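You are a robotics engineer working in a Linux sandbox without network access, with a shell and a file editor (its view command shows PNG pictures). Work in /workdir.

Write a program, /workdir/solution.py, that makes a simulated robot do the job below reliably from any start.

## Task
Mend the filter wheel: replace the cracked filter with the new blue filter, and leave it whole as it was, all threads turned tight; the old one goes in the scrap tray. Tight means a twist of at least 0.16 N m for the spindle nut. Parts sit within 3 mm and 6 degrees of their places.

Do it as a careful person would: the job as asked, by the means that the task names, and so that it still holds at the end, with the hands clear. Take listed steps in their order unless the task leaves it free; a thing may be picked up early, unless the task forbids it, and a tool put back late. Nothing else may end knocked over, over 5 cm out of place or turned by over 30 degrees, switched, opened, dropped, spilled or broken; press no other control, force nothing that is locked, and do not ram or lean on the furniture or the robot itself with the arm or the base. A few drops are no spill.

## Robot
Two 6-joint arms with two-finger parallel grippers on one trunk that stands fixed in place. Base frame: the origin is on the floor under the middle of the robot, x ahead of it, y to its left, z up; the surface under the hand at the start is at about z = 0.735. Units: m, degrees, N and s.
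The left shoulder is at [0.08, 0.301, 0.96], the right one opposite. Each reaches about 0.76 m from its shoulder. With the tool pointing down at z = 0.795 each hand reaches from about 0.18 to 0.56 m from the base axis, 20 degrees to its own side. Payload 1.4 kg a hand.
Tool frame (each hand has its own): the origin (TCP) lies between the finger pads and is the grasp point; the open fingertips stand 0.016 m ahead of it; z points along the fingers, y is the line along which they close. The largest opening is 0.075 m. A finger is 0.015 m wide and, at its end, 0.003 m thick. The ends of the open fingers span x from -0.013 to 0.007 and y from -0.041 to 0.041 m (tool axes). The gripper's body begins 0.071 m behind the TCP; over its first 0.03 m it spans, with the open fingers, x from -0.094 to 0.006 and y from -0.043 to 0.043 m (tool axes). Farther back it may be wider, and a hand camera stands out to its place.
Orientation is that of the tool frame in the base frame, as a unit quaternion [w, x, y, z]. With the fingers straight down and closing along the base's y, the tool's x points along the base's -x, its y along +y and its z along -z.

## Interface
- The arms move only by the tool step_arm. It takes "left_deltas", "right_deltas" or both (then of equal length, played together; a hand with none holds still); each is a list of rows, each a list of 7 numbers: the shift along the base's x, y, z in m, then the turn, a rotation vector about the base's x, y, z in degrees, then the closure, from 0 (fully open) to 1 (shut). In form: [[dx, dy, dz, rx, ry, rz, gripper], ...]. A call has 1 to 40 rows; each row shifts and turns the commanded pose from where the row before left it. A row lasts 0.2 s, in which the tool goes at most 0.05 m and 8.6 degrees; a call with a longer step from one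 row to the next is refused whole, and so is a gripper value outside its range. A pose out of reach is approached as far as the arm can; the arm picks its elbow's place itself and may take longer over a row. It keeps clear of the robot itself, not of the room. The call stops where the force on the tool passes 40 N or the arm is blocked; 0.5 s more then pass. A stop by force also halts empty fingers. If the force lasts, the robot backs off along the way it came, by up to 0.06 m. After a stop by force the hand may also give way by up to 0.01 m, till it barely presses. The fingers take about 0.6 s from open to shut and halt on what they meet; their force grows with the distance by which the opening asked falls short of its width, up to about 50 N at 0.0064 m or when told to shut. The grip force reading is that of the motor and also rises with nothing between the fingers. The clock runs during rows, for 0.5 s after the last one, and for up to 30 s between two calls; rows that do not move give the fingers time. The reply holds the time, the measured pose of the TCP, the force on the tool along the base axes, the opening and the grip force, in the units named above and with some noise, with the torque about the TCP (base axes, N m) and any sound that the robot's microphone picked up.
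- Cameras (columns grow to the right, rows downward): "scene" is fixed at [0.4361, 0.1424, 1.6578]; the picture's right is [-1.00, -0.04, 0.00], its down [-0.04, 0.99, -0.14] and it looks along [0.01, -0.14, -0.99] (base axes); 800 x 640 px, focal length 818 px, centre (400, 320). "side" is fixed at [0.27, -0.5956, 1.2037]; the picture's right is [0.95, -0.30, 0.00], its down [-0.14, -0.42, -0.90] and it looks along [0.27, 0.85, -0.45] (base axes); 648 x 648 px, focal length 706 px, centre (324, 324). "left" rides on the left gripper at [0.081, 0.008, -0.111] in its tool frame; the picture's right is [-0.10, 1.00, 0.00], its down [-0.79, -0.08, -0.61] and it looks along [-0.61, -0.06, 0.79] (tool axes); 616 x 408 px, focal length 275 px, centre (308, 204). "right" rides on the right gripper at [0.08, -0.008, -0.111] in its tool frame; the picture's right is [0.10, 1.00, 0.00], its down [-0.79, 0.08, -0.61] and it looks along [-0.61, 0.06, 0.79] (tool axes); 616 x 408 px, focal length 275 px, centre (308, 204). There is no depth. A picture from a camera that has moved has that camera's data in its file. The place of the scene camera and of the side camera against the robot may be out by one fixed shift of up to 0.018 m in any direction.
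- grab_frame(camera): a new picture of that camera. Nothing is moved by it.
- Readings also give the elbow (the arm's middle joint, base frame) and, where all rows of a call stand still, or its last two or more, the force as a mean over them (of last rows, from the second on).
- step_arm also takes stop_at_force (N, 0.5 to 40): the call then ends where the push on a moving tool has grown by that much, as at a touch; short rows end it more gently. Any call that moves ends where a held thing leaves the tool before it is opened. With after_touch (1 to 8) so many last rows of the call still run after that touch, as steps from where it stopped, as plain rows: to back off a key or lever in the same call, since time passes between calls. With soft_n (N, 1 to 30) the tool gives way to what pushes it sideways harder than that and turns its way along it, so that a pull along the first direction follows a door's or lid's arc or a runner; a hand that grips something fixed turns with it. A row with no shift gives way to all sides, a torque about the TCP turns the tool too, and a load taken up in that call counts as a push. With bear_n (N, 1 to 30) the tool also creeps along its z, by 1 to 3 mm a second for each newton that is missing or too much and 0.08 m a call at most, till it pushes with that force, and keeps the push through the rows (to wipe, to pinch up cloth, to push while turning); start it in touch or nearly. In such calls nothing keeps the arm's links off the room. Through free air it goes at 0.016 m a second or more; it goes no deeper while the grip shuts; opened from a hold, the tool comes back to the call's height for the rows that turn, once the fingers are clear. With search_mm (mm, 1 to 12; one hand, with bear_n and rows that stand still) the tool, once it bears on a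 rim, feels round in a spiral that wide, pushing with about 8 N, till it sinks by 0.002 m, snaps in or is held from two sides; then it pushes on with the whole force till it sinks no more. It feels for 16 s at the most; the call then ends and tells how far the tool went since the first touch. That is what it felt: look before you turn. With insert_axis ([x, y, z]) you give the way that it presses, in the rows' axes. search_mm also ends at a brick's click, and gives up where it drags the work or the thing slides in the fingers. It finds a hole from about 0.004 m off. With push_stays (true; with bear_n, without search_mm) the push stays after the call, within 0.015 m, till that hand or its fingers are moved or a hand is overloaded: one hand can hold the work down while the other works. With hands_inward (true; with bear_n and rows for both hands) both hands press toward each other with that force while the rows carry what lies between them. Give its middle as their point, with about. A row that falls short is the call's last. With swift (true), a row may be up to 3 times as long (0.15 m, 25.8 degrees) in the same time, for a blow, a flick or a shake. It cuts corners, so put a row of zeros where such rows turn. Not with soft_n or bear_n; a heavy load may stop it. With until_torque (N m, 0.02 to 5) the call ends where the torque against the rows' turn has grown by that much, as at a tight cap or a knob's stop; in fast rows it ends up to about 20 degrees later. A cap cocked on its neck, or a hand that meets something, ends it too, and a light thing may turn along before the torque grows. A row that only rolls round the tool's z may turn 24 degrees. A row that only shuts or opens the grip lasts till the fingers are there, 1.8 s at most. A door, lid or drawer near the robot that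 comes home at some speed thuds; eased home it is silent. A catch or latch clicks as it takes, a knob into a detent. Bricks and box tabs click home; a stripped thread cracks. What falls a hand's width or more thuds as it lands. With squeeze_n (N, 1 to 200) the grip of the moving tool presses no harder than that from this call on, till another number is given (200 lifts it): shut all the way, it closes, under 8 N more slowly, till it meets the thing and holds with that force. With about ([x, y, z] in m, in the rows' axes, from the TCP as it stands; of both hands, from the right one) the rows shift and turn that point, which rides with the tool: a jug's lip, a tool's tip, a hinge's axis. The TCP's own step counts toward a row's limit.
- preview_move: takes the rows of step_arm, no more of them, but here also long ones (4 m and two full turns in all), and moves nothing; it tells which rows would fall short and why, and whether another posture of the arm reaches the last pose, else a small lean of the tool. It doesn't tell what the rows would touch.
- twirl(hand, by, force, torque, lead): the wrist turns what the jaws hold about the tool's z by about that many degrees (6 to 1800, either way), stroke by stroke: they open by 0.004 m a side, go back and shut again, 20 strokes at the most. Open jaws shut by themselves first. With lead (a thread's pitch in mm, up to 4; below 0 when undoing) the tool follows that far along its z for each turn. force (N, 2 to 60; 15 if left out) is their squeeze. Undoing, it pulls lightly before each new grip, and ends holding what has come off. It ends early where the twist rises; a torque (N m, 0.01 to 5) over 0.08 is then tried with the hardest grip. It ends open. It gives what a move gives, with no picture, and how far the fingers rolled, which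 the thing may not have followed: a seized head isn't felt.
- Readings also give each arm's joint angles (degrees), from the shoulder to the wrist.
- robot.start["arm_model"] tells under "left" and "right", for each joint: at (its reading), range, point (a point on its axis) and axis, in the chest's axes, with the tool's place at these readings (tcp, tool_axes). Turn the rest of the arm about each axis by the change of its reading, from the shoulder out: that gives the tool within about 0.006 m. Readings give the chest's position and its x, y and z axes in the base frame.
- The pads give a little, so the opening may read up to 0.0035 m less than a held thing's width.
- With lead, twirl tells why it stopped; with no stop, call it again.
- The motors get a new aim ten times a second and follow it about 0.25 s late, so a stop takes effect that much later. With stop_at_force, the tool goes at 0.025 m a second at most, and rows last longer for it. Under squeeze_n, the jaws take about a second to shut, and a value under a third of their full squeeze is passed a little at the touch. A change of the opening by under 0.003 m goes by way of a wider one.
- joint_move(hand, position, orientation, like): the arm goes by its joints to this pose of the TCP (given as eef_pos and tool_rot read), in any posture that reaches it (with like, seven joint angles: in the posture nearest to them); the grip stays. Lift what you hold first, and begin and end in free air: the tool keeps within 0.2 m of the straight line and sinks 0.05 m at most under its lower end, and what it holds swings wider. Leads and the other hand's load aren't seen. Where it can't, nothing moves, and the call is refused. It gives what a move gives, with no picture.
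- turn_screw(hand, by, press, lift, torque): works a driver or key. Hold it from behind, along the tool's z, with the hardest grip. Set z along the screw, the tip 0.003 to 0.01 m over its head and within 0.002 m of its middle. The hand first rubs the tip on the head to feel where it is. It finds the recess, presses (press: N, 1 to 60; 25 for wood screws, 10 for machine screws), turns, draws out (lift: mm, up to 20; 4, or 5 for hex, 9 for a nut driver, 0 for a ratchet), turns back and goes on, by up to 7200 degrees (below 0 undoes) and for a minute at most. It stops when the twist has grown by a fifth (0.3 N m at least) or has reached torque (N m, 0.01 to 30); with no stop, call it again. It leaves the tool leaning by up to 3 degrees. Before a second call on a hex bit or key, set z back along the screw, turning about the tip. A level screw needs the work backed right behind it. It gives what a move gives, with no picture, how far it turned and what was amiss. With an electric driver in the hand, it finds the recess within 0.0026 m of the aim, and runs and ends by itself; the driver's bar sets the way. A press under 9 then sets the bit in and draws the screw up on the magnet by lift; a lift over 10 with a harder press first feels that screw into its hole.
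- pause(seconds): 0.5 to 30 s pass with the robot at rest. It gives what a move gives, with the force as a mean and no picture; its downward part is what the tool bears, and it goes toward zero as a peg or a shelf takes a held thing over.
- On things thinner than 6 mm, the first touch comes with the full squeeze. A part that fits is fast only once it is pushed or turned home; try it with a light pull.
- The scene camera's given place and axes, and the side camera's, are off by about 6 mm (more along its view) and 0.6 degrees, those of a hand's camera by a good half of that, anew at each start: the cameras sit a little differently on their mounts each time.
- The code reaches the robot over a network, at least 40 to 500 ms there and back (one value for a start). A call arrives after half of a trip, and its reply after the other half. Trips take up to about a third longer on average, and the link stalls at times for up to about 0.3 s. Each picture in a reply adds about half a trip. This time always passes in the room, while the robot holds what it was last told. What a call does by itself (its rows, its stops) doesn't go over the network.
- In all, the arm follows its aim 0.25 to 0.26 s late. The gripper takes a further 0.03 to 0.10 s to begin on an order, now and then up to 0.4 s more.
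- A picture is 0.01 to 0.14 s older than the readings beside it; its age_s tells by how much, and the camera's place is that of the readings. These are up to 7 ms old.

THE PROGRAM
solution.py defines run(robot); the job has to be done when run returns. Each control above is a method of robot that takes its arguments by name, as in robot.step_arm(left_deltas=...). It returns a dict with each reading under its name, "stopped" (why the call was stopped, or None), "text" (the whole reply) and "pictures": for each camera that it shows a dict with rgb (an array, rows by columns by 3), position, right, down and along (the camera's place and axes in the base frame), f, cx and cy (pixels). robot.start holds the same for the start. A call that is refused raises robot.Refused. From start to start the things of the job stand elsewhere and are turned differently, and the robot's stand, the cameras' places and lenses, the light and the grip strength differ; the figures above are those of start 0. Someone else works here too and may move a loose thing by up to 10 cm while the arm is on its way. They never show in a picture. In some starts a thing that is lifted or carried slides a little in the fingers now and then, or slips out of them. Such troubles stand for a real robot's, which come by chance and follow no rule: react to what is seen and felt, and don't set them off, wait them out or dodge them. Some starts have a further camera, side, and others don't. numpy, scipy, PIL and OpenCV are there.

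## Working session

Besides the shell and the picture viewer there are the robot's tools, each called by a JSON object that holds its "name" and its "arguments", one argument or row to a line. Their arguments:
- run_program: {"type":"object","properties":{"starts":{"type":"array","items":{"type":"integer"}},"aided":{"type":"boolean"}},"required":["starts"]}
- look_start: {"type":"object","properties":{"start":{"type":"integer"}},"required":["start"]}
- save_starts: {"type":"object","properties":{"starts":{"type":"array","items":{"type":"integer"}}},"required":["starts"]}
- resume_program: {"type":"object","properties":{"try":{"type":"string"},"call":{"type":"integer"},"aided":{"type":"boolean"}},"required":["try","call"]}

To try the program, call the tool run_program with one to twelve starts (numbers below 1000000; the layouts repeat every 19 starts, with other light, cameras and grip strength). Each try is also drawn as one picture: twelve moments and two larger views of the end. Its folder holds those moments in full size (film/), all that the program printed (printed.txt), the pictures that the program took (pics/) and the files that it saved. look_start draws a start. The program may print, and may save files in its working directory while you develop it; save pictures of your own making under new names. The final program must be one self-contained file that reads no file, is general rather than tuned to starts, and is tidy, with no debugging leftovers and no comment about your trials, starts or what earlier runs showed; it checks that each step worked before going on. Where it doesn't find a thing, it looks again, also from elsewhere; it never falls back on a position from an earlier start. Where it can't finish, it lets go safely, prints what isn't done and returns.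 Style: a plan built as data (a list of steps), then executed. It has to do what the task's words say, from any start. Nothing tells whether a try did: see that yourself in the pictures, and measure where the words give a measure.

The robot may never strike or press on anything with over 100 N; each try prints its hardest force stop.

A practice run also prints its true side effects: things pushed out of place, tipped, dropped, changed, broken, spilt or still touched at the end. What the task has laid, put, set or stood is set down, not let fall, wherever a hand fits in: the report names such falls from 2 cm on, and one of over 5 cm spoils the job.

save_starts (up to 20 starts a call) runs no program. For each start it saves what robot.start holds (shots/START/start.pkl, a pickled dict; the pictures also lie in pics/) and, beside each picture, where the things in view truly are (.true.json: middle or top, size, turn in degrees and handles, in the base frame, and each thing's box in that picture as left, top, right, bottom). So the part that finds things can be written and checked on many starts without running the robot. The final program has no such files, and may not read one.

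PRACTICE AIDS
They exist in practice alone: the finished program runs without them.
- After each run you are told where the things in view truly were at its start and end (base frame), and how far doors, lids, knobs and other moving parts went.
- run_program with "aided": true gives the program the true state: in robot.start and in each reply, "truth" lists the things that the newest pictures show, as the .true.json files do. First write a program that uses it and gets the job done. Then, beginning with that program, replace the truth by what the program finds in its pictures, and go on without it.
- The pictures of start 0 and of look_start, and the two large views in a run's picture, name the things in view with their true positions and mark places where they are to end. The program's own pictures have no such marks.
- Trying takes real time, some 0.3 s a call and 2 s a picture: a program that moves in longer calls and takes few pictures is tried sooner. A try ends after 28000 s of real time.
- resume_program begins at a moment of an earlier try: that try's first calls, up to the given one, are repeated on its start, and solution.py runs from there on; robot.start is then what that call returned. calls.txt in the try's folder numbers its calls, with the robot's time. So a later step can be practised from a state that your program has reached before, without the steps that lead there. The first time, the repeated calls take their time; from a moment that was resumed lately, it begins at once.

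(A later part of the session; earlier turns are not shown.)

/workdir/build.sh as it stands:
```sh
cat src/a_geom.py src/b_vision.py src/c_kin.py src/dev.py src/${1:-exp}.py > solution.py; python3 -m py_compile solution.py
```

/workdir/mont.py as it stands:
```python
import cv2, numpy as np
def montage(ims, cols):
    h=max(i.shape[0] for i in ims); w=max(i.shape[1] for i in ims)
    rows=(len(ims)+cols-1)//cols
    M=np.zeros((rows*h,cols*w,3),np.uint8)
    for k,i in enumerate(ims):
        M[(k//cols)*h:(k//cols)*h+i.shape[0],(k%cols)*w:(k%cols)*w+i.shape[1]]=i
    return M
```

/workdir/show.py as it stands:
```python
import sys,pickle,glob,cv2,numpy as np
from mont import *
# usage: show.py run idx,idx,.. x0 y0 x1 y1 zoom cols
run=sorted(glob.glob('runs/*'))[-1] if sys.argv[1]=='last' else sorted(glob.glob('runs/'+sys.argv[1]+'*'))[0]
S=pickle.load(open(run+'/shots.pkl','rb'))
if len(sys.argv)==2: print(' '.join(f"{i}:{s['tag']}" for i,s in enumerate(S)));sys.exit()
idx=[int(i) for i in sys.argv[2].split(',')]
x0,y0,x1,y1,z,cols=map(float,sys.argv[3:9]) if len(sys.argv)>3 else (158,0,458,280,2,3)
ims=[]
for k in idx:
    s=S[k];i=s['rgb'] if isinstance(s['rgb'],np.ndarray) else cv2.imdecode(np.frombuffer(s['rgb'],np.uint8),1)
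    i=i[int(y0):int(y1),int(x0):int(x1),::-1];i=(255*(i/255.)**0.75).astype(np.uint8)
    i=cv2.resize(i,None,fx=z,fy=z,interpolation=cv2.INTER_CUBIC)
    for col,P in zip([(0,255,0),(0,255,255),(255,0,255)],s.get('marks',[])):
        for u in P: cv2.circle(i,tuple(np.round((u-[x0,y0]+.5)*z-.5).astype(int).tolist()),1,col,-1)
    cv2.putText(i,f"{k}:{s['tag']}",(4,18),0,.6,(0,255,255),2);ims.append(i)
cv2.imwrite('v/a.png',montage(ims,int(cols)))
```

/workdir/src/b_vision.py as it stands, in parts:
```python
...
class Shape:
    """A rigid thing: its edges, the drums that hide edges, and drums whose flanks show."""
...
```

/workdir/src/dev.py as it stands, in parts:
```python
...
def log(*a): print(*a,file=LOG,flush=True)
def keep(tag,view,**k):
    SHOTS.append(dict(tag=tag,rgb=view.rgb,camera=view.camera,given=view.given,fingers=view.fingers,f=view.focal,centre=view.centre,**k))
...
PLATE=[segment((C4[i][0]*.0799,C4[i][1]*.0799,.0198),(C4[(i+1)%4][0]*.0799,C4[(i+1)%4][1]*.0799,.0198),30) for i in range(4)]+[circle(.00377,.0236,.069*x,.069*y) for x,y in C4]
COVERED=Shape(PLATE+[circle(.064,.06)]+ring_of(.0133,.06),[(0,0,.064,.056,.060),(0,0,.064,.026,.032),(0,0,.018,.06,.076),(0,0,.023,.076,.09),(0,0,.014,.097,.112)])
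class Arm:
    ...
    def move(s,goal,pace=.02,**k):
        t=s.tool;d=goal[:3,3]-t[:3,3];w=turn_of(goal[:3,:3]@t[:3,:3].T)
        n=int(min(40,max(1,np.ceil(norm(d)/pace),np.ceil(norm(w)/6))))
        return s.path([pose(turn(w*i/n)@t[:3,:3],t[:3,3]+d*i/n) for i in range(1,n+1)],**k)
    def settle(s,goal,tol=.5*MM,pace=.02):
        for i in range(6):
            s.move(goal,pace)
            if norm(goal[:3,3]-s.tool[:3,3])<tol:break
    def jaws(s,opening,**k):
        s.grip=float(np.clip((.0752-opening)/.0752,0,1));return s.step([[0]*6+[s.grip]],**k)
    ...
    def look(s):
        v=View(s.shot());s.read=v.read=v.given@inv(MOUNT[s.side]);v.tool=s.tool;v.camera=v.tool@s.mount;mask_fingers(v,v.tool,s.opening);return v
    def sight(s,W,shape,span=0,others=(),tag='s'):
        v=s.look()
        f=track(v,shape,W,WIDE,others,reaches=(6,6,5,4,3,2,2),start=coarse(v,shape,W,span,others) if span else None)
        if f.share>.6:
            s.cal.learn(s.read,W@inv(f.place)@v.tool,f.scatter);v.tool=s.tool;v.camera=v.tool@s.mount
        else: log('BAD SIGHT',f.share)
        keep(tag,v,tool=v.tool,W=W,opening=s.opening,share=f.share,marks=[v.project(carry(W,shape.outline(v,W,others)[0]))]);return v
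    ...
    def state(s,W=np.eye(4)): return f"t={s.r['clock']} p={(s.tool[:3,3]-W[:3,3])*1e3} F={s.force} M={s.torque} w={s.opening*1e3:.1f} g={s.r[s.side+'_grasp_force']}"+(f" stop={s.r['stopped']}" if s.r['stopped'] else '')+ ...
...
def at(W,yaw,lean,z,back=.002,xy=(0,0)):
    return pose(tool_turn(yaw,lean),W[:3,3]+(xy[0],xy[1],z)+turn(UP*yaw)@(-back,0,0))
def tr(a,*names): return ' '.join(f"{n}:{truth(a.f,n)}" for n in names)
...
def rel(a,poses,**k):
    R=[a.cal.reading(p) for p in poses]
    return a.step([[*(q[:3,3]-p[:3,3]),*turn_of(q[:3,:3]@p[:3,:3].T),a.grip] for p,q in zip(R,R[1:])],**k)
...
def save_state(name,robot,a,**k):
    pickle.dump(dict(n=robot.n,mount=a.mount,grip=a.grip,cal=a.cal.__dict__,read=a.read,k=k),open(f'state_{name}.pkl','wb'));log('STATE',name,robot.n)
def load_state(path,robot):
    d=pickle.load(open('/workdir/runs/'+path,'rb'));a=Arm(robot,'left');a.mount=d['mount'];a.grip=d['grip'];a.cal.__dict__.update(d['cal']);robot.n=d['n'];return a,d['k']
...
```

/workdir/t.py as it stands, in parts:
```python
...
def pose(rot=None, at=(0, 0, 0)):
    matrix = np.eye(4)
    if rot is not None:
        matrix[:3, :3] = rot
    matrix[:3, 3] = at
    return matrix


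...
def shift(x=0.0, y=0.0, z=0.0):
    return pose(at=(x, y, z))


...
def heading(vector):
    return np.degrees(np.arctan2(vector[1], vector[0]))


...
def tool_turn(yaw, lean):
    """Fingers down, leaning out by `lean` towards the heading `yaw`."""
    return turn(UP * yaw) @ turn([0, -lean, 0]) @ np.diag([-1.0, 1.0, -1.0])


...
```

```bash
cd /workdir && cat runs/008_start0/log.txt | tail -30; tail -8 runs/008_start0/calls.txt; ls runs/008_start0 runs/008_start0/film; cat shots/0/pics/*scene.true.json | head -80
```

```text
STATE n10 316
  turn t=415.3 p=[ -1.37  -3.24 118.02] F=[-5.9  2.4 -0.9] M=[-0.08 -0.04  0.  ] w=24.8 g=28.0
  pull t=416.3 p=[ -1.48  -3.24 120.22] F=[-1.7  0.7 -2. ] M=[-0.03 -0.04  0.  ] w=24.8 g=28.0
11 nut 97.7 0.61 [ 0.14 -0.5  95.26] spindle nut:[([0.49, 0.202, 0.84], 145.0, 0)]
STATE n11 324
  turn t=428.9 p=[ -1.74  -3.85 118.14] F=[ 4.5 -0.4  2.3] M=[-0.04 -0.03  0.01] w=24.6 g=28.7
  pull t=429.9 p=[ -2.25  -3.75 119.42] F=[-0.1  0.  -2.6] M=[-0.06 -0.01 -0.03] w=24.6 g=27.7
12 nut 98.0 0.57 [ 0.05 -0.43 95.25] spindle nut:[([0.489, 0.202, 0.84], -96.0, 0)]
STATE n12 333
  turn t=443.5 p=[ -1.51  -2.95 118.73] F=[ 1.3 -0.3  0.1] M=[-0.06 -0.02 -0.04] w=24.9 g=27.8
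  pull t=444.6 p=[ -1.42  -3.25 121.73] F=[-1.  -0.4 -1.5] M=[-0.08 -0.05 -0.04] w=24.8 g=28.0
13 nut 98.3 0.64 [ 0.19 -0.5  95.18] spindle nut:[([0.49, 0.202, 0.84], 22.0, 0)]
STATE n13 341
  turn t=456.9 p=[ -2.19  -3.17 117.82] F=[ 0.3  0.5 -0.6] M=[-0.08 -0.02 -0.04] w=24.9 g=28.3
  pull t=458.0 p=[ -2.4   -3.58 120.11] F=[-2.8  0.1 -1.4] M=[-0.04 -0.03 -0.01] w=24.9 g=28.7
14 nut 98.7 0.59 [-0.   -0.55 95.49] spindle nut:[([0.49, 0.202, 0.84], 143.0, 0)]
STATE n14 349
  turn t=470.4 p=[ -2.64  -2.97 118.74] F=[-4.2  1.7  1.2] M=[-0.05 -0.03 -0.05] w=24.9 g=28.1
  pull t=471.5 p=[ -2.24  -2.66 121.62] F=[-0.8  0.  -2.1] M=[-0.08 -0.01  0.  ] w=24.9 g=28.2
15 nut 99.0 0.58 [ 0.35 -0.28 95.31] spindle nut:[([0.49, 0.202, 0.84], -98.0, 0)]
STATE n15 357
  turn t=483.8 p=[ -1.51  -3.36 117.92] F=[-2.8  0.9  0.3] M=[-0.05 -0.05 -0.02] w=25.0 g=27.5
  pull t=484.8 p=[ -2.02  -3.35 120.6 ] F=[-0.7  0.8 -2.3] M=[-0.01 -0.02 -0.02] w=25.0 g=27.5
16 nut 99.3 0.64 [-0.11 -0.65 95.26] spindle nut:[([0.489, 0.202, 0.84], 22.0, 0)]
STATE n16 365
  turn t=497.2 p=[ -2.58  -2.63 118.38] F=[-6.6  2.1 -0.2] M=[-0.08 -0.04 -0.05] w=24.6 g=29.0
  pull t=498.3 p=[ -2.39  -2.53 122.26] F=[-2.5  0.  -0.4] M=[-0.09  0.02  0.  ] w=24.6 g=28.8
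  pull2 t=499.3 p=[ -3.9   -3.32 125.81] F=[-4.1  1.2 -1.7] M=[-0.07 -0.01 -0.04] w=24.6 g=29.0
spindle nut:[([0.489, 0.203, 0.849], 143.0, 1)] filter module:[([0.49, 0.202, 0.786], -94.0, 0)]
STATE off 370
363 490.7 s step_arm
364 491.6 s step_arm
365 491.7 s grab_frame
366 493.3 s step_arm
367 497.2 s step_arm
368 498.3 s step_arm
369 499.3 s step_arm
370 499.5 s grab_frame
runs/008_start0:
calls.txt
film
film.png
log.txt
pics
printed.txt
shots.pkl
solution.py
state_n0.pkl
state_n1.pkl
state_n10.pkl
state_n11.pkl
state_n12.pkl
state_n13.pkl
state_n14.pkl
state_n15.pkl
state_n16.pkl
state_n2.pkl
state_n3.pkl
state_n4.pkl
state_n5.pkl
state_n6.pkl
state_n7.pkl
state_n8.pkl
state_n9.pkl
state_off.pkl

runs/008_start0/film:
00_0s.png
01_24s.png
02_47s.png
03_76s.png
04_100s.png
05_128s.png
06_163s.png
07_204s.png
08_255s.png
09_341s.png
10_422s.png
11_500s.png
{"time_s": 0.0, "things": [{"name": "filter module", "centre": [0.49, 0.202, 0.786], "size": [0.16, 0.16, 0.103], "yaw": -94.0, "tilt": 0, "foot_top_z": [0.735, 0.838], "box": [264, 405, 431, 575]}, {"name": "blue filter", "centre": [0.583, 0.045, 0.744], "size": [0.025, 0.025, 0.018], "yaw": -150.0, "tilt": 0, "foot_top_z": [0.735, 0.753], "box": [261, 328, 286, 352]}, {"name": "baffle ring", "centre": [0.445, 0.205, 0.786], "size": [0.032, 0.032, 0.017], "yaw": -94.0, "tilt": 0, "foot_top_z": [0.778, 0.795], "box": [377, 483, 404, 509]}, {"name": "teal filter", "centre": [0.465, 0.165, 0.776], "size": [0.025, 0.025, 0.018], "yaw": -94.0, "tilt": 0, "foot_top_z": [0.767, 0.785], "box": [364, 445, 383, 464]}, {"name": "baffle ring", "centre": [0.465, 0.165, 0.786], "size": [0.032, 0.032, 0.017], "yaw": -94.0, "tilt": 0, "foot_top_z": [0.778, 0.795], "box": [360, 442, 386, 468]}, {"name": "green filter", "centre": [0.51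, 0.162, 0.776], "size": [0.025, 0.025, 0.018], "yaw": -94.0, "tilt": 0, "foot_top_z": [0.767, 0.785], "box": [321, 440, 339, 459]}, {"name": "baffle ring", "centre": [0.51, 0.162, 0.786], "size": [0.032, 0.032, 0.017], "yaw": -94.0, "tilt": 0, "foot_top_z": [0.778, 0.795], "box": [317, 437, 343, 463]}, {"name": "yellow filter", "centre": [0.535, 0.199, 0.776], "size": [0.025, 0.025, 0.018], "yaw": -94.0, "tilt": 0, "foot_top_z": [0.767, 0.785], "box": [294, 476, 312, 495]}, {"name": "baffle ring", "centre": [0.535, 0.199, 0.786], "size": [0.032, 0.032, 0.017], "yaw": -94.0, "tilt": 0, "foot_top_z": [0.778, 0.795], "box": [290, 472, 316, 499]}, {"name": "red filter", "centre": [0.515, 0.239, 0.776], "size": [0.025, 0.025, 0.018], "yaw": -94.0, "tilt": 0, "foot_top_z": [0.767, 0.785], "box": [311, 518, 329, 536]}, {"name": "baffle ring", "centre": [0.515, 0.239, 0.786], "size": [0.032, 0.032, 0.017], "yaw": -94.0, "tilt": 0, "foot_top_z": [0.778, 0.795], "box": [307, 514, 333, 541]}, {"name": "purple filter", "centre": [0.47, 0.242, 0.776], "size": [0.025, 0.025, 0.018], "yaw": -94.0, "tilt": 0, "foot_top_z": [0.767, 0.785], "box": [354, 523, 373, 542]}, {"name": "baffle ring", "centre": [0.47, 0.242, 0.786], "size": [0.032, 0.032, 0.017], "yaw": -94.0, "tilt": 0, "foot_top_z": [0.778, 0.795], "box": [351, 519, 377, 546]}, {"name": "wheel cover", "centre": [0.49, 0.202, 0.801], "size": [0.128, 0.126, 0.02], "yaw": -94.0, "tilt": 0, "foot_top_z": [0.791, 0.811], "box": [283, 427, 409, 556]}, {"name": "belt pulley", "centre": [0.49, 0.202, 0.818], "size": [0.044, 0.044, 0.014], "yaw": -94.0, "tilt": 0, "foot_top_z": [0.811, 0.825], "box": [322, 469, 368, 516]}, {"name": "spindle nut", "centre": [0.49, 0.202, 0.834], "size": [0.026, 0.026, 0.018], "yaw": -94.0, "tilt": 0, "foot_top_z":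 [0.825, 0.843], "box": [330, 480, 358, 508]}]}
```

View /workdir/start0/pics/000_scene.png

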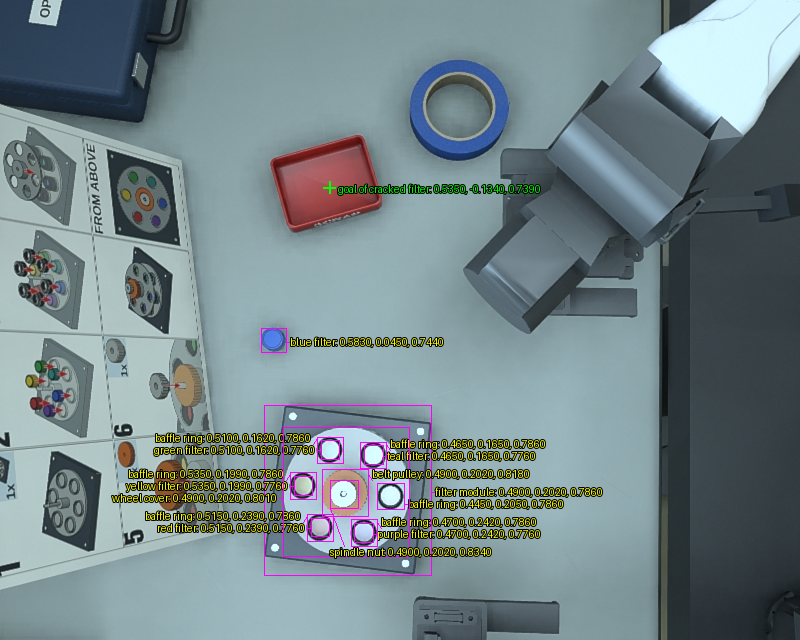

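```bash
cd /workdir && cat > src/exp.py <<'EOF'
def down(a,goal,force=4,pace=.002,**k):
    r=a.move(goal,pace,stop_at_force=force,**k);log('  down',a.state())
def go(robot):
    a,k=load_state('008_start0/state_off.pkl',robot);W=k['W'];h=heading(W[:3,3]-(.06,.3,0));L=15
    t=a.tool
    rel(a,[shift(z=z)@t for z in np.linspace(0,.04,9)]);log('lift',a.state(W));a.sight(W,COVERED,tag='lifted');log(tr(a,'spindle nut'))
    # park nut
    P=np.array([.36,.33,.735]);hp=heading(P-(.06,.3,0))
    Wp=pose(None,P)
    a.move(at(Wp,hp+60,L,.16));a.move(at(Wp,hp+60,L,.045));keep('nutabove',a.look());log(tr(a,'spindle nut'))
    down(a,at(Wp,hp+60,L,.015));keep('nutdown',a.look());log(tr(a,'spindle nut'))
    a.jaws(.045);a.move(at(Wp,hp+60,L,.06));keep('nutparked',a.look());log(tr(a,'spindle nut'))
    a.move(at(Wp,hp+60,L,.16))
    a.jaws(.075)
    for yw in(40,0):
        a.move(pose(tool_turn(h+yw,18),W[:3,3]+(0,0,.15)));a.sight(W,COVERED,.01,tag='pulley')
    a.jaws(.065)
    a.settle(at(W,h,10,.115),tol=.001);a.sight(W,COVERED,tag='pulley')
    a.settle(at(W,h,10,.095),tol=.001);a.sight(W,COVERED,tag='pulley');log(tr(a,'belt pulley'))
    save_state('pulley',robot,a,W=W)
    a.jaws(0,squeeze_n=15);log('grip',a.state(W));a.sight(W,COVERED,tag='gripped')
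    t=a.tool
    for i in range(4):
        rel(a,[shift(z=z)@t for z in np.linspace(i*.01,(i+1)*.01,5)],stop_at_force=12);log('lift',a.state(W));a.sight(W,COVERED,tag='lifted');log(tr(a,'belt pulley','wheel cover'))
    save_state('pulley_up',robot,a,W=W)
EOF
sh build.sh
```

```text
(no output)
```

{"name": "resume_program", "arguments": {
  "try": "runs/008_start0",
  "call": 370,
  "aided": true
}}

```text
start 0: the program ran to its end; ended at 536 s after 32 calls; force stops 0; side effects: fw pulley is still touched; picture: runs/009_start0/film.png
truly, at the start (base frame, m): filter module middle [0.49, 0.202, 0.786], turned -94.0 degrees; blue filter middle [0.583, 0.045, 0.744], turned -150.0 degrees; baffle ring middle [0.445, 0.205, 0.786], turned -94.0 degrees; teal filter middle [0.465, 0.165, 0.776], turned -94.0 degrees; baffle ring middle [0.465, 0.165, 0.786], turned -94.0 degrees; green filter middle [0.51, 0.162, 0.776], turned -94.0 degrees; baffle ring middle [0.51, 0.162, 0.786], turned -94.0 degrees; yellow filter middle [0.535, 0.199, 0.776], turned -94.0 degrees; baffle ring middle [0.535, 0.199, 0.786], turned -94.0 degrees; red filter middle [0.515, 0.239, 0.776], turned -94.0 degrees; baffle ring middle [0.515, 0.239, 0.786], turned -94.0 degrees; purple filter middle [0.47, 0.242, 0.776], turned -94.0 degrees; baffle ring middle [0.47, 0.242, 0.786], turned -94.0 degrees; wheel cover middle [0.49, 0.202, 0.801], turned -94.0 degrees; belt pulley middle [0.49, 0.202, 0.818], turned -94.0 degrees; spindle nut middle [0.49, 0.202, 0.834], turned -94.0 degrees
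truly, at the end (base frame, m): filter module middle [0.49, 0.202, 0.786], turned -94.0 degrees; blue filter middle [0.583, 0.045, 0.744], turned -150.0 degrees; baffle ring middle [0.445, 0.205, 0.786], turned -94.0 degrees; teal filter middle [0.465, 0.165, 0.776], turned -94.0 degrees; baffle ring middle [0.465, 0.165, 0.786], turned -94.0 degrees; green filter middle [0.51, 0.162, 0.776], turned -94.0 degrees; baffle ring middle [0.509, 0.162, 0.786], turned -94.0 degrees; baffle ring middle [0.535, 0.199, 0.786], turned -94.0 degrees; red filter middle [0.515, 0.239, 0.776], turned -94.0 degrees; baffle ring middle [0.514, 0.239, 0.786], turned -94.0 degrees; purple filter middle [0.47, 0.242, 0.776], turned -94.0 degrees; baffle ring middle [0.47, 0.242, 0.786], turned -94.0 degrees; wheel cover middle [0.49, 0.202, 0.801], turned -94.0 degrees; belt pulley middle [0.489, 0.202, 0.854], turned -93.0 degrees; spindle nut middle [0.36, 0.331, 0.744], turned 170.0 degrees; cracked filter middle [0.445, 0.205, 0.776], turned -94.0 degrees
```

```bash
cd /workdir && cat runs/009_start0/log.txt; python3 show.py 009; python3 show.py 009 0,1,2,3,4,5,7,8,10,12 158 40 458 280 1.6 4
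```

```text
lift t=501.6 p=[ -1.99  -1.28 165.  ] F=[ 4.1 -1.8 -1. ] M=[-0.07 -0.03  0.  ] w=24.7 g=29.9
spindle nut:[([0.49, 0.202, 0.887], 152.0, 1)]
spindle nut:[([0.363, 0.332, 0.77], 170.0, 0)]
  down t=510.4 p=[357.65 327.92 755.15] F=[ 2.2 -0.2  1. ] M=[0.   0.07 0.  ] w=24.7 g=30.0 stop=stopped in row 15 (left hand): the force on the tool changed by as much as was asked; the commanded pose now lies on the row's line, as far along as the tool got | stopped in row 15 (left hand): the force on the tool changed by as much as was asked; the commanded pose now lies on the row's line, as far along as the tool got
spindle nut:[([0.36, 0.331, 0.744], 170.0, 0)]
spindle nut:[([0.36, 0.331, 0.744], 170.0, 0)]
belt pulley:[([0.49, 0.202, 0.818], -94.0, 0)]
STATE pulley 392
grip t=528.8 p=[-1.78  0.53 95.29] F=[-0.5  0.7  0.4] M=[-0.01 -0.04  0.  ] w=43.3 g=11.1
lift t=530.5 p=[ -2.37  -0.66 103.02] F=[ 0.4  0.3 -1.4] M=[-0.03 -0.02 -0.07] w=43.3 g=11.4
belt pulley:[([0.49, 0.202, 0.825], -93.0, 0)] wheel cover:[([0.49, 0.202, 0.801], -94.0, 0)]
lift t=532.2 p=[ -1.99  -0.1  112.2 ] F=[ 1.9  0.  -0.7] M=[-0.01  0.01 -0.04] w=43.3 g=11.5
belt pulley:[([0.49, 0.202, 0.835], -93.0, 0)] wheel cover:[([0.49, 0.202, 0.801], -94.0, 0)]
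lift t=534.0 p=[ -1.76   0.09 122.92] F=[ 0.6  0.  -1.6] M=[-0.02 -0.01 -0.01] w=43.3 g=11.9
belt pulley:[([0.49, 0.202, 0.845], -93.0, 0)] wheel cover:[([0.49, 0.202, 0.801], -94.0, 0)]
lift t=535.7 p=[ -2.45   0.31 131.66] F=[-0.3  0.1 -1.5] M=[0.   0.   0.01] w=43.3 g=11.4
belt pulley:[([0.489, 0.202, 0.854], -93.0, 0)] wheel cover:[([0.49, 0.202, 0.801], -94.0, 0)]
STATE pulley_up 402
0:lifted 1:nutabove 2:nutdown 3:nutparked 4:pulley 5:pulley 6:pulley 7:pulley 8:gripped 9:lifted 10:lifted 11:lifted 12:lifted
```

View /workdir/v/a.png

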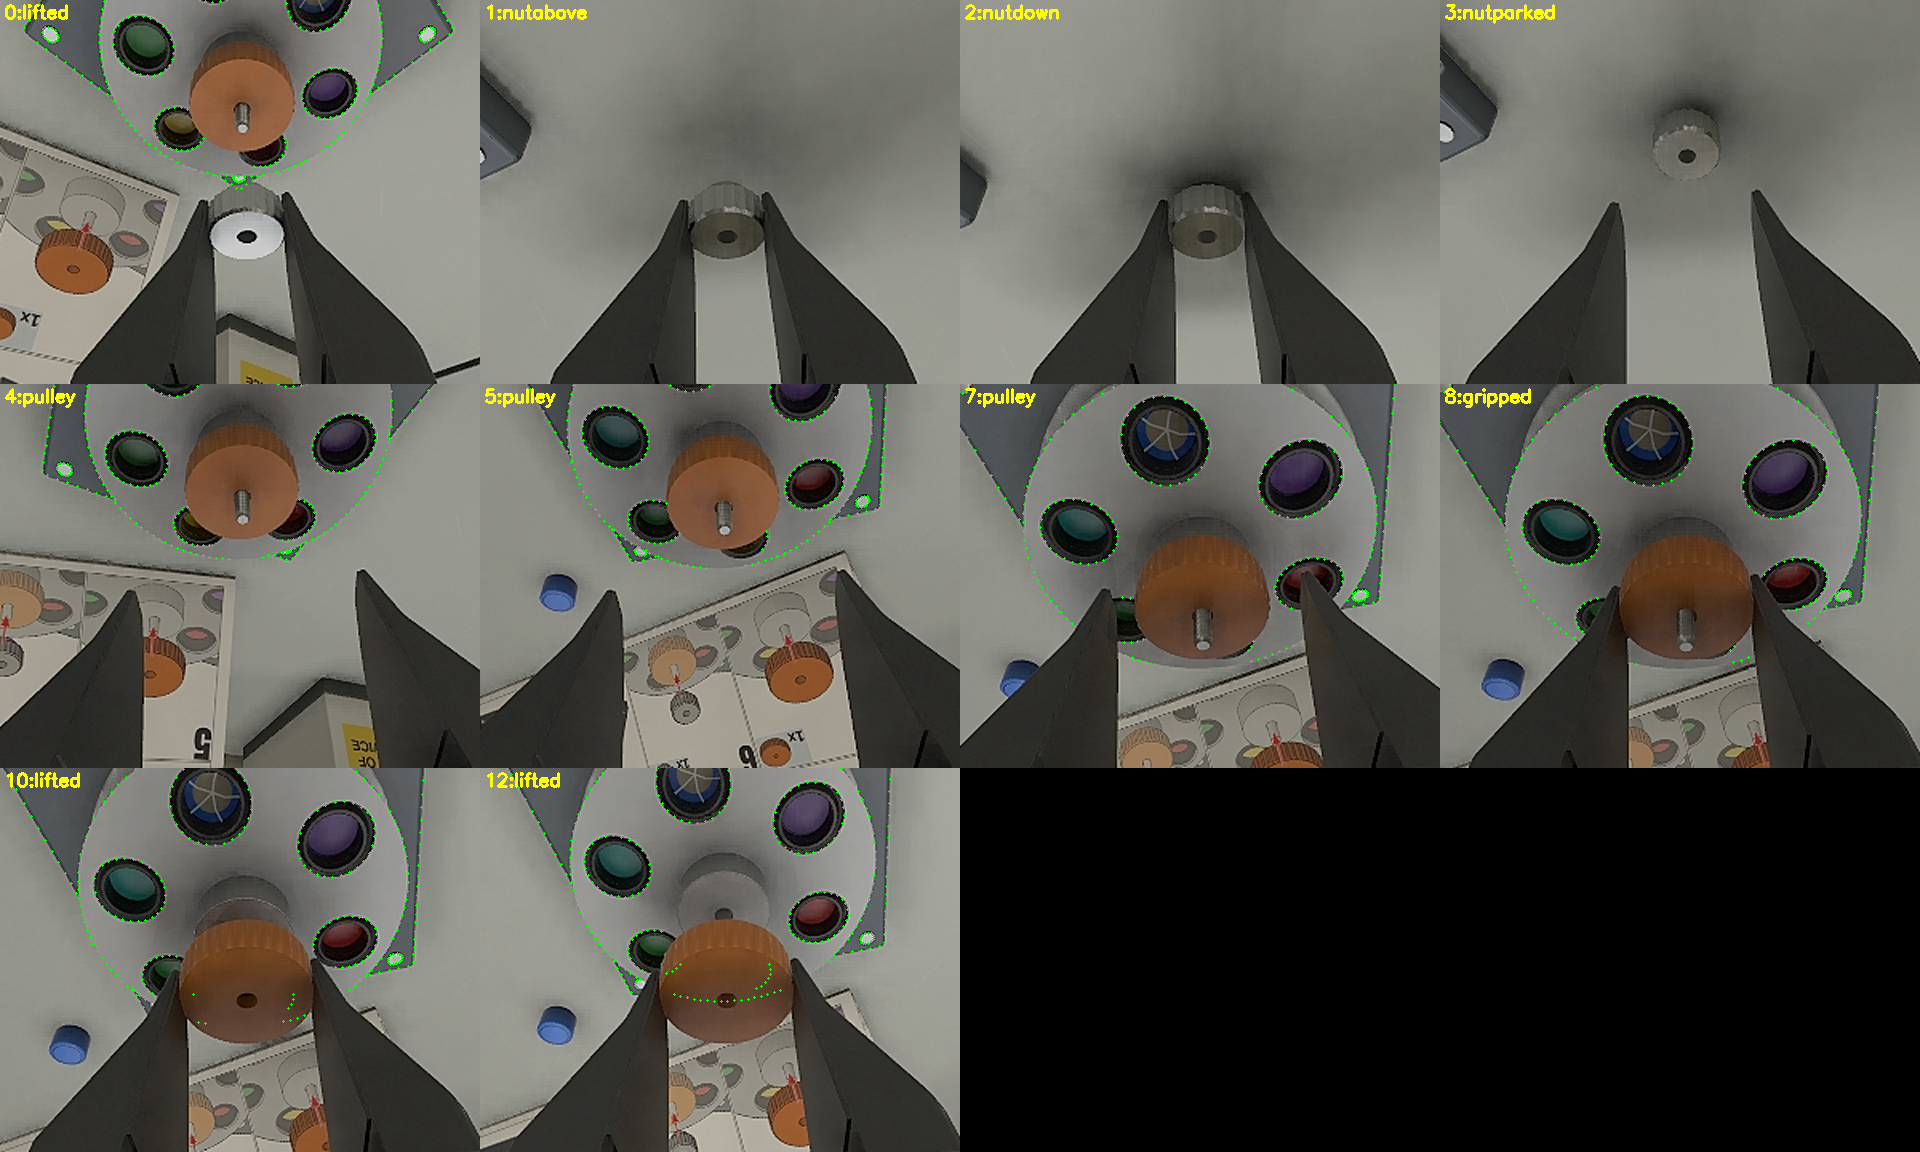

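```bash
cd /workdir && cat >> src/dev.py <<'EOF'
def down(a,goal,force=4,pace=.002,**k):
    r=a.move(goal,pace,stop_at_force=force,**k);log('  down',a.state()[:120],'STOP' if a.r['stopped'] else '')
def snap(a,tag,*names):
    v=a.look();keep(tag,v,tool=v.tool,opening=a.opening,truth=a.f.get('truth'));log(tag,tr(a,*names));return v
def park(a,xy,yawrel,L,z,name,op):
    P=np.array([*xy,.735]);hp=heading(P-(.06,.3,0));Wp=pose(None,P)
    a.move(at(Wp,hp+yawrel,L,.17));a.move(at(Wp,hp+yawrel,L,z+.025));snap(a,'above',name)
    down(a,at(Wp,hp+yawrel,L,z-.008));snap(a,'down',name)
    a.jaws(op);a.move(at(Wp,hp+yawrel,L,z+.035));snap(a,'parked',name)
    a.move(at(Wp,hp+yawrel,L,.17));snap(a,'high',name)
BARE=Shape(PLATE,[(0,0,.064,.026,.032),(0,0,.061,.032,.06)])
EOF
cat > src/exp.py <<'EOF'
def go(robot):
    a,k=load_state('009_start0/state_pulley_up.pkl',robot);W=k['W'];h=heading(W[:3,3]-(.06,.3,0));L=10
    a.move(at(W,h,L,.17));a.sight(W,COVERED,tag='nopulley')
    park(a,(.40,.39),0,10,.019,'belt pulley',.065)
    for yw in(40,0):
        a.move(pose(tool_turn(h+yw,18),W[:3,3]+(0,0,.15)));a.sight(W,COVERED,.01,tag='cover')
    a.jaws(.055)
    a.settle(at(W,h,10,.115),tol=.001);a.sight(W,COVERED,tag='cover')
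    a.settle(at(W,h,10,.081),tol=.001);a.sight(W,COVERED,tag='cover');log(tr(a,'wheel cover'))
    save_state('cover',robot,a,W=W)
    a.jaws(0,squeeze_n=25);log('grip',a.state(W));a.sight(W,COVERED,tag='gripped')
    t=a.tool
    for i in range(6):
        rel(a,[shift(z=z)@t for z in np.linspace(i*.01,(i+1)*.01,5)],stop_at_force=12);log('lift',a.state(W));a.sight(W,BARE,tag='lifted');log(tr(a,'wheel cover','baffle ring'))
    save_state('cover_up',robot,a,W=W)
    a.move(at(W,h,L,.17))
    park(a,(.33,.12),0,10,.025,'wheel cover',.055)
    a.jaws(.075)
    for yw in(40,0,-40):
        a.move(pose(tool_turn(h+yw,18),W[:3,3]+(0,0,.15)));a.sight(W,BARE,.01,tag='bare')
    a.move(pose(tool_turn(h,10),W[:3,3]+(-.045,0,.125)));a.sight(W,BARE,.01,tag='bare')
    a.move(pose(tool_turn(h,10),W[:3,3]+(-.045,0,.095)));a.sight(W,BARE,.01,tag='bare')
    save_state('bare',robot,a,W=W)
EOF
sh build.sh
```

```text
(no output)
```

{"name": "resume_program", "arguments": {
  "try": "runs/009_start0",
  "call": 402,
  "aided": true
}}

```text
start 0: the program ran to its end; ended at 602 s after 62 calls; force stops 0; side effects: none; picture: runs/010_start0/film.png
truly, at the start (base frame, m): filter module middle [0.49, 0.202, 0.786], turned -94.0 degrees; blue filter middle [0.583, 0.045, 0.744], turned -150.0 degrees; baffle ring middle [0.445, 0.205, 0.786], turned -94.0 degrees; teal filter middle [0.465, 0.165, 0.776], turned -94.0 degrees; baffle ring middle [0.465, 0.165, 0.786], turned -94.0 degrees; green filter middle [0.51, 0.162, 0.776], turned -94.0 degrees; baffle ring middle [0.51, 0.162, 0.786], turned -94.0 degrees; yellow filter middle [0.535, 0.199, 0.776], turned -94.0 degrees; baffle ring middle [0.535, 0.199, 0.786], turned -94.0 degrees; red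 filter middle [0.515, 0.239, 0.776], turned -94.0 degrees; baffle ring middle [0.515, 0.239, 0.786], turned -94.0 degrees; purple filter middle [0.47, 0.242, 0.776], turned -94.0 degrees; baffle ring middle [0.47, 0.242, 0.786], turned -94.0 degrees; wheel cover middle [0.49, 0.202, 0.801], turned -94.0 degrees; belt pulley middle [0.49, 0.202, 0.818], turned -94.0 degrees; spindle nut middle [0.49, 0.202, 0.834], turned -94.0 degrees
truly, at the end (base frame, m): filter module middle [0.49, 0.202, 0.786], turned -94.0 degrees; blue filter middle [0.583, 0.045, 0.744], turned -150.0 degrees; baffle ring middle [0.445, 0.205, 0.786], turned -94.0 degrees; teal filter middle [0.465, 0.165, 0.776], turned -94.0 degrees; baffle ring middle [0.465, 0.165, 0.786], turned -94.0 degrees; green filter middle [0.51, 0.162, 0.776], turned -94.0 degrees; baffle ring middle [0.509, 0.162, 0.786], turned -94.0 degrees; yellow filter middle [0.535, 0.199, 0.776], turned -94.0 degrees; baffle ring middle [0.535, 0.199, 0.786], turned -94.0 degrees; red filter middle [0.515, 0.239, 0.776], turned -94.0 degrees; baffle ring middle [0.514, 0.239, 0.786], turned -94.0 degrees; purple filter middle [0.47, 0.242, 0.776], turned -94.0 degrees; baffle ring middle [0.47, 0.242, 0.786], turned -94.0 degrees; wheel cover middle [0.33, 0.124, 0.745], turned -114.0 degrees; belt pulley middle [0.398, 0.388, 0.742], turned -66.0 degrees; spindle nut middle [0.36, 0.331, 0.744], turned 170.0 degrees
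```

```bash
cd /workdir && cut -c1-200 runs/010_start0/log.txt; python3 show.py 010; python3 show.py 010 0,2,3,5,8,9,11,13,15,17,18,19 108 0 508 300 1.2 4
```

```text
above belt pulley:[([0.399, 0.388, 0.767], -66.0, 0)]
  down t=543.9 p=[396.96 389.28 774.42] F=[ 3.5  0.7 -1.4] M=[ 0.01  0.01 -0.03] w=43.4 g=11.7 stop=stopped in row 4 (left hand STOP
down belt pulley:[([0.398, 0.388, 0.762], -66.0, 0)]
parked belt pulley:[([0.398, 0.388, 0.742], -66.0, 0)]
high belt pulley:[([0.398, 0.388, 0.742], -66.0, 0)]
wheel cover:[([0.49, 0.202, 0.801], -94.0, 0)]
STATE cover 428
grip t=563.7 p=[-1.76  0.35 79.15] F=[-7.9  1.9 -0.6] M=[ 0.05 -0.04 -0.04] w=36.7 g=25.3
lift t=565.5 p=[-1.75  0.05 86.29] F=[ 1.3 -2.  -3. ] M=[ 0.04 -0.04  0.02] w=36.7 g=25.1
wheel cover:[([0.49, 0.202, 0.808], -94.0, 1)] baffle ring:[([0.445, 0.205, 0.786], -94.0, 0), ([0.465, 0.165, 0.786], -94.0, 0), ([0.509, 0.162, 0.786], -94.0, 0), ([0.535, 0.199, 0.786], -94.0, 0), 
lift t=567.2 p=[-1.69 -0.49 95.48] F=[ 3.8 -0.1 -2.8] M=[-0.02 -0.04  0.05] w=36.7 g=24.9
wheel cover:[([0.49, 0.202, 0.817], -94.0, 0)] baffle ring:[([0.445, 0.205, 0.786], -94.0, 0), ([0.465, 0.165, 0.786], -94.0, 0), ([0.509, 0.162, 0.786], -94.0, 0), ([0.535, 0.199, 0.786], -94.0, 0), 
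lift t=568.9 p=[ -1.74   0.73 105.8 ] F=[ 0.7 -1.1 -1.9] M=[ 0.01 -0.04  0.01] w=36.7 g=24.9
BAD SIGHT 0.5930232558139535
wheel cover:[([0.49, 0.203, 0.828], -94.0, 0)] baffle ring:[([0.445, 0.205, 0.786], -94.0, 0), ([0.465, 0.165, 0.786], -94.0, 0), ([0.509, 0.162, 0.786], -94.0, 0), ([0.535, 0.199, 0.786], -94.0, 0), 
lift t=570.6 p=[ -1.25   0.02 116.78] F=[ 0.8 -0.1 -2. ] M=[-0.04 -0.02  0.02] w=36.7 g=24.8
BAD SIGHT 0.4946236559139785
wheel cover:[([0.49, 0.202, 0.839], -94.0, 1)] baffle ring:[([0.445, 0.205, 0.786], -94.0, 0), ([0.465, 0.165, 0.786], -94.0, 0), ([0.509, 0.162, 0.786], -94.0, 0), ([0.535, 0.199, 0.786], -94.0, 0), 
lift t=572.3 p=[ -1.25   0.43 125.78] F=[ 0.5 -0.8 -2.5] M=[-0.06  0.02  0.03] w=36.7 g=24.9
BAD SIGHT 0.47
wheel cover:[([0.491, 0.203, 0.848], -94.0, 1)] baffle ring:[([0.445, 0.205, 0.786], -94.0, 0), ([0.465, 0.165, 0.786], -94.0, 0), ([0.509, 0.162, 0.786], -94.0, 0), ([0.535, 0.199, 0.786], -94.0, 0),
lift t=574.0 p=[ -0.16   0.43 135.88] F=[-3.4 -0.1 -3.3] M=[-0.04 -0.01  0.01] w=36.7 g=24.7
BAD SIGHT 0.39215686274509803
wheel cover:[([0.492, 0.202, 0.858], -94.0, 0)] baffle ring:[([0.445, 0.205, 0.786], -94.0, 0), ([0.465, 0.165, 0.786], -94.0, 0), ([0.509, 0.162, 0.786], -94.0, 0), ([0.535, 0.199, 0.786], -94.0, 0),
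STATE cover_up 442
above wheel cover:[([0.33, 0.124, 0.774], -114.0, 1)]
  down t=584.3 p=[327.35 122.02 759.01] F=[-3.3  2.1 -1.1] M=[-0.01 -0.04  0.01] w=36.7 g=24.7 stop=stopped in row 16 (left han STOP
down wheel cover:[([0.33, 0.124, 0.746], -114.0, 0)]
parked wheel cover:[([0.33, 0.124, 0.745], -114.0, 0)]
high wheel cover:[([0.33, 0.124, 0.745], -114.0, 0)]
STATE bare 464
0:nopulley 1:above 2:down 3:parked 4:high 5:cover 6:cover 7:cover 8:cover 9:gripped 10:lifted 11:lifted 12:lifted 13:lifted 14:lifted 15:lifted 16:above 17:down 18:parked 19:high 20:bare 21:bare 22:bare 23:bare 24:bare
```

View /workdir/v/a.png

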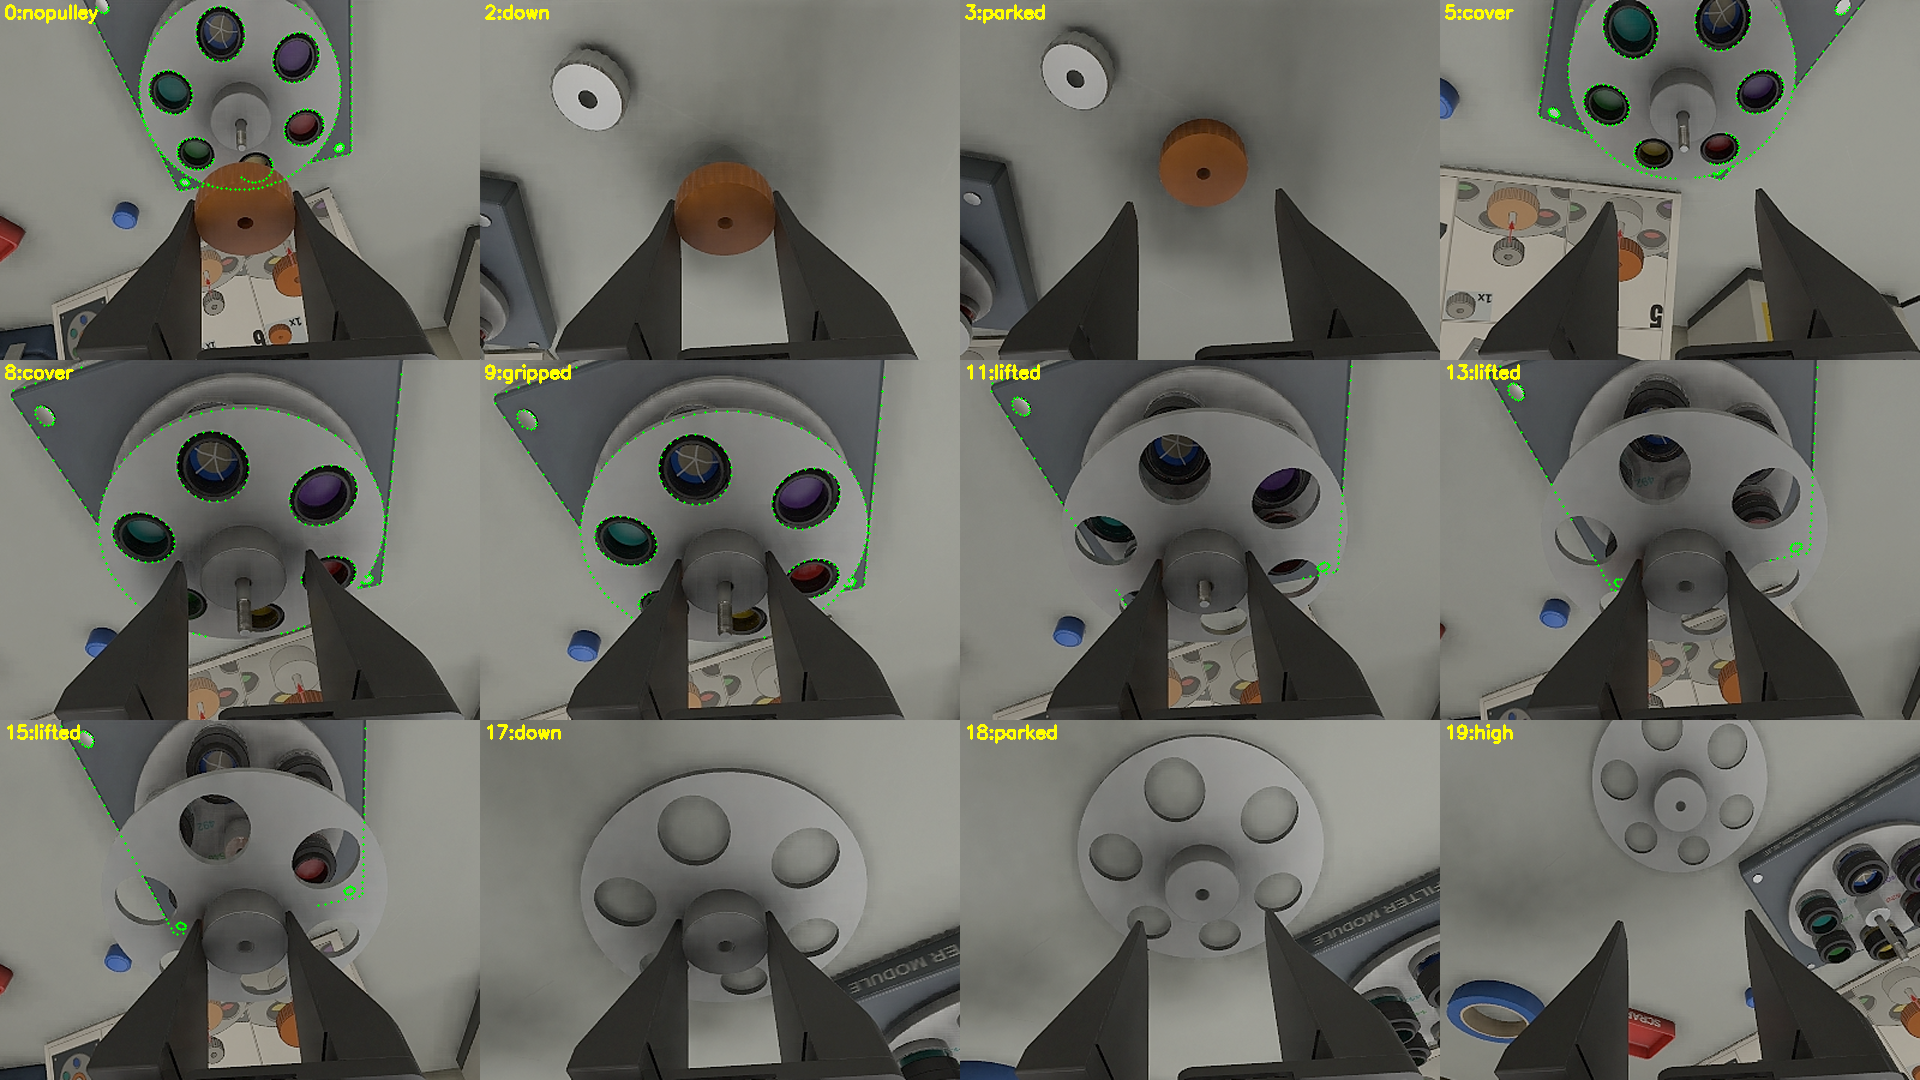

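```bash
cd /workdir && python3 show.py 010 20,21,23,24 150 0 470 250 3 2
```

```text
(no output)
```

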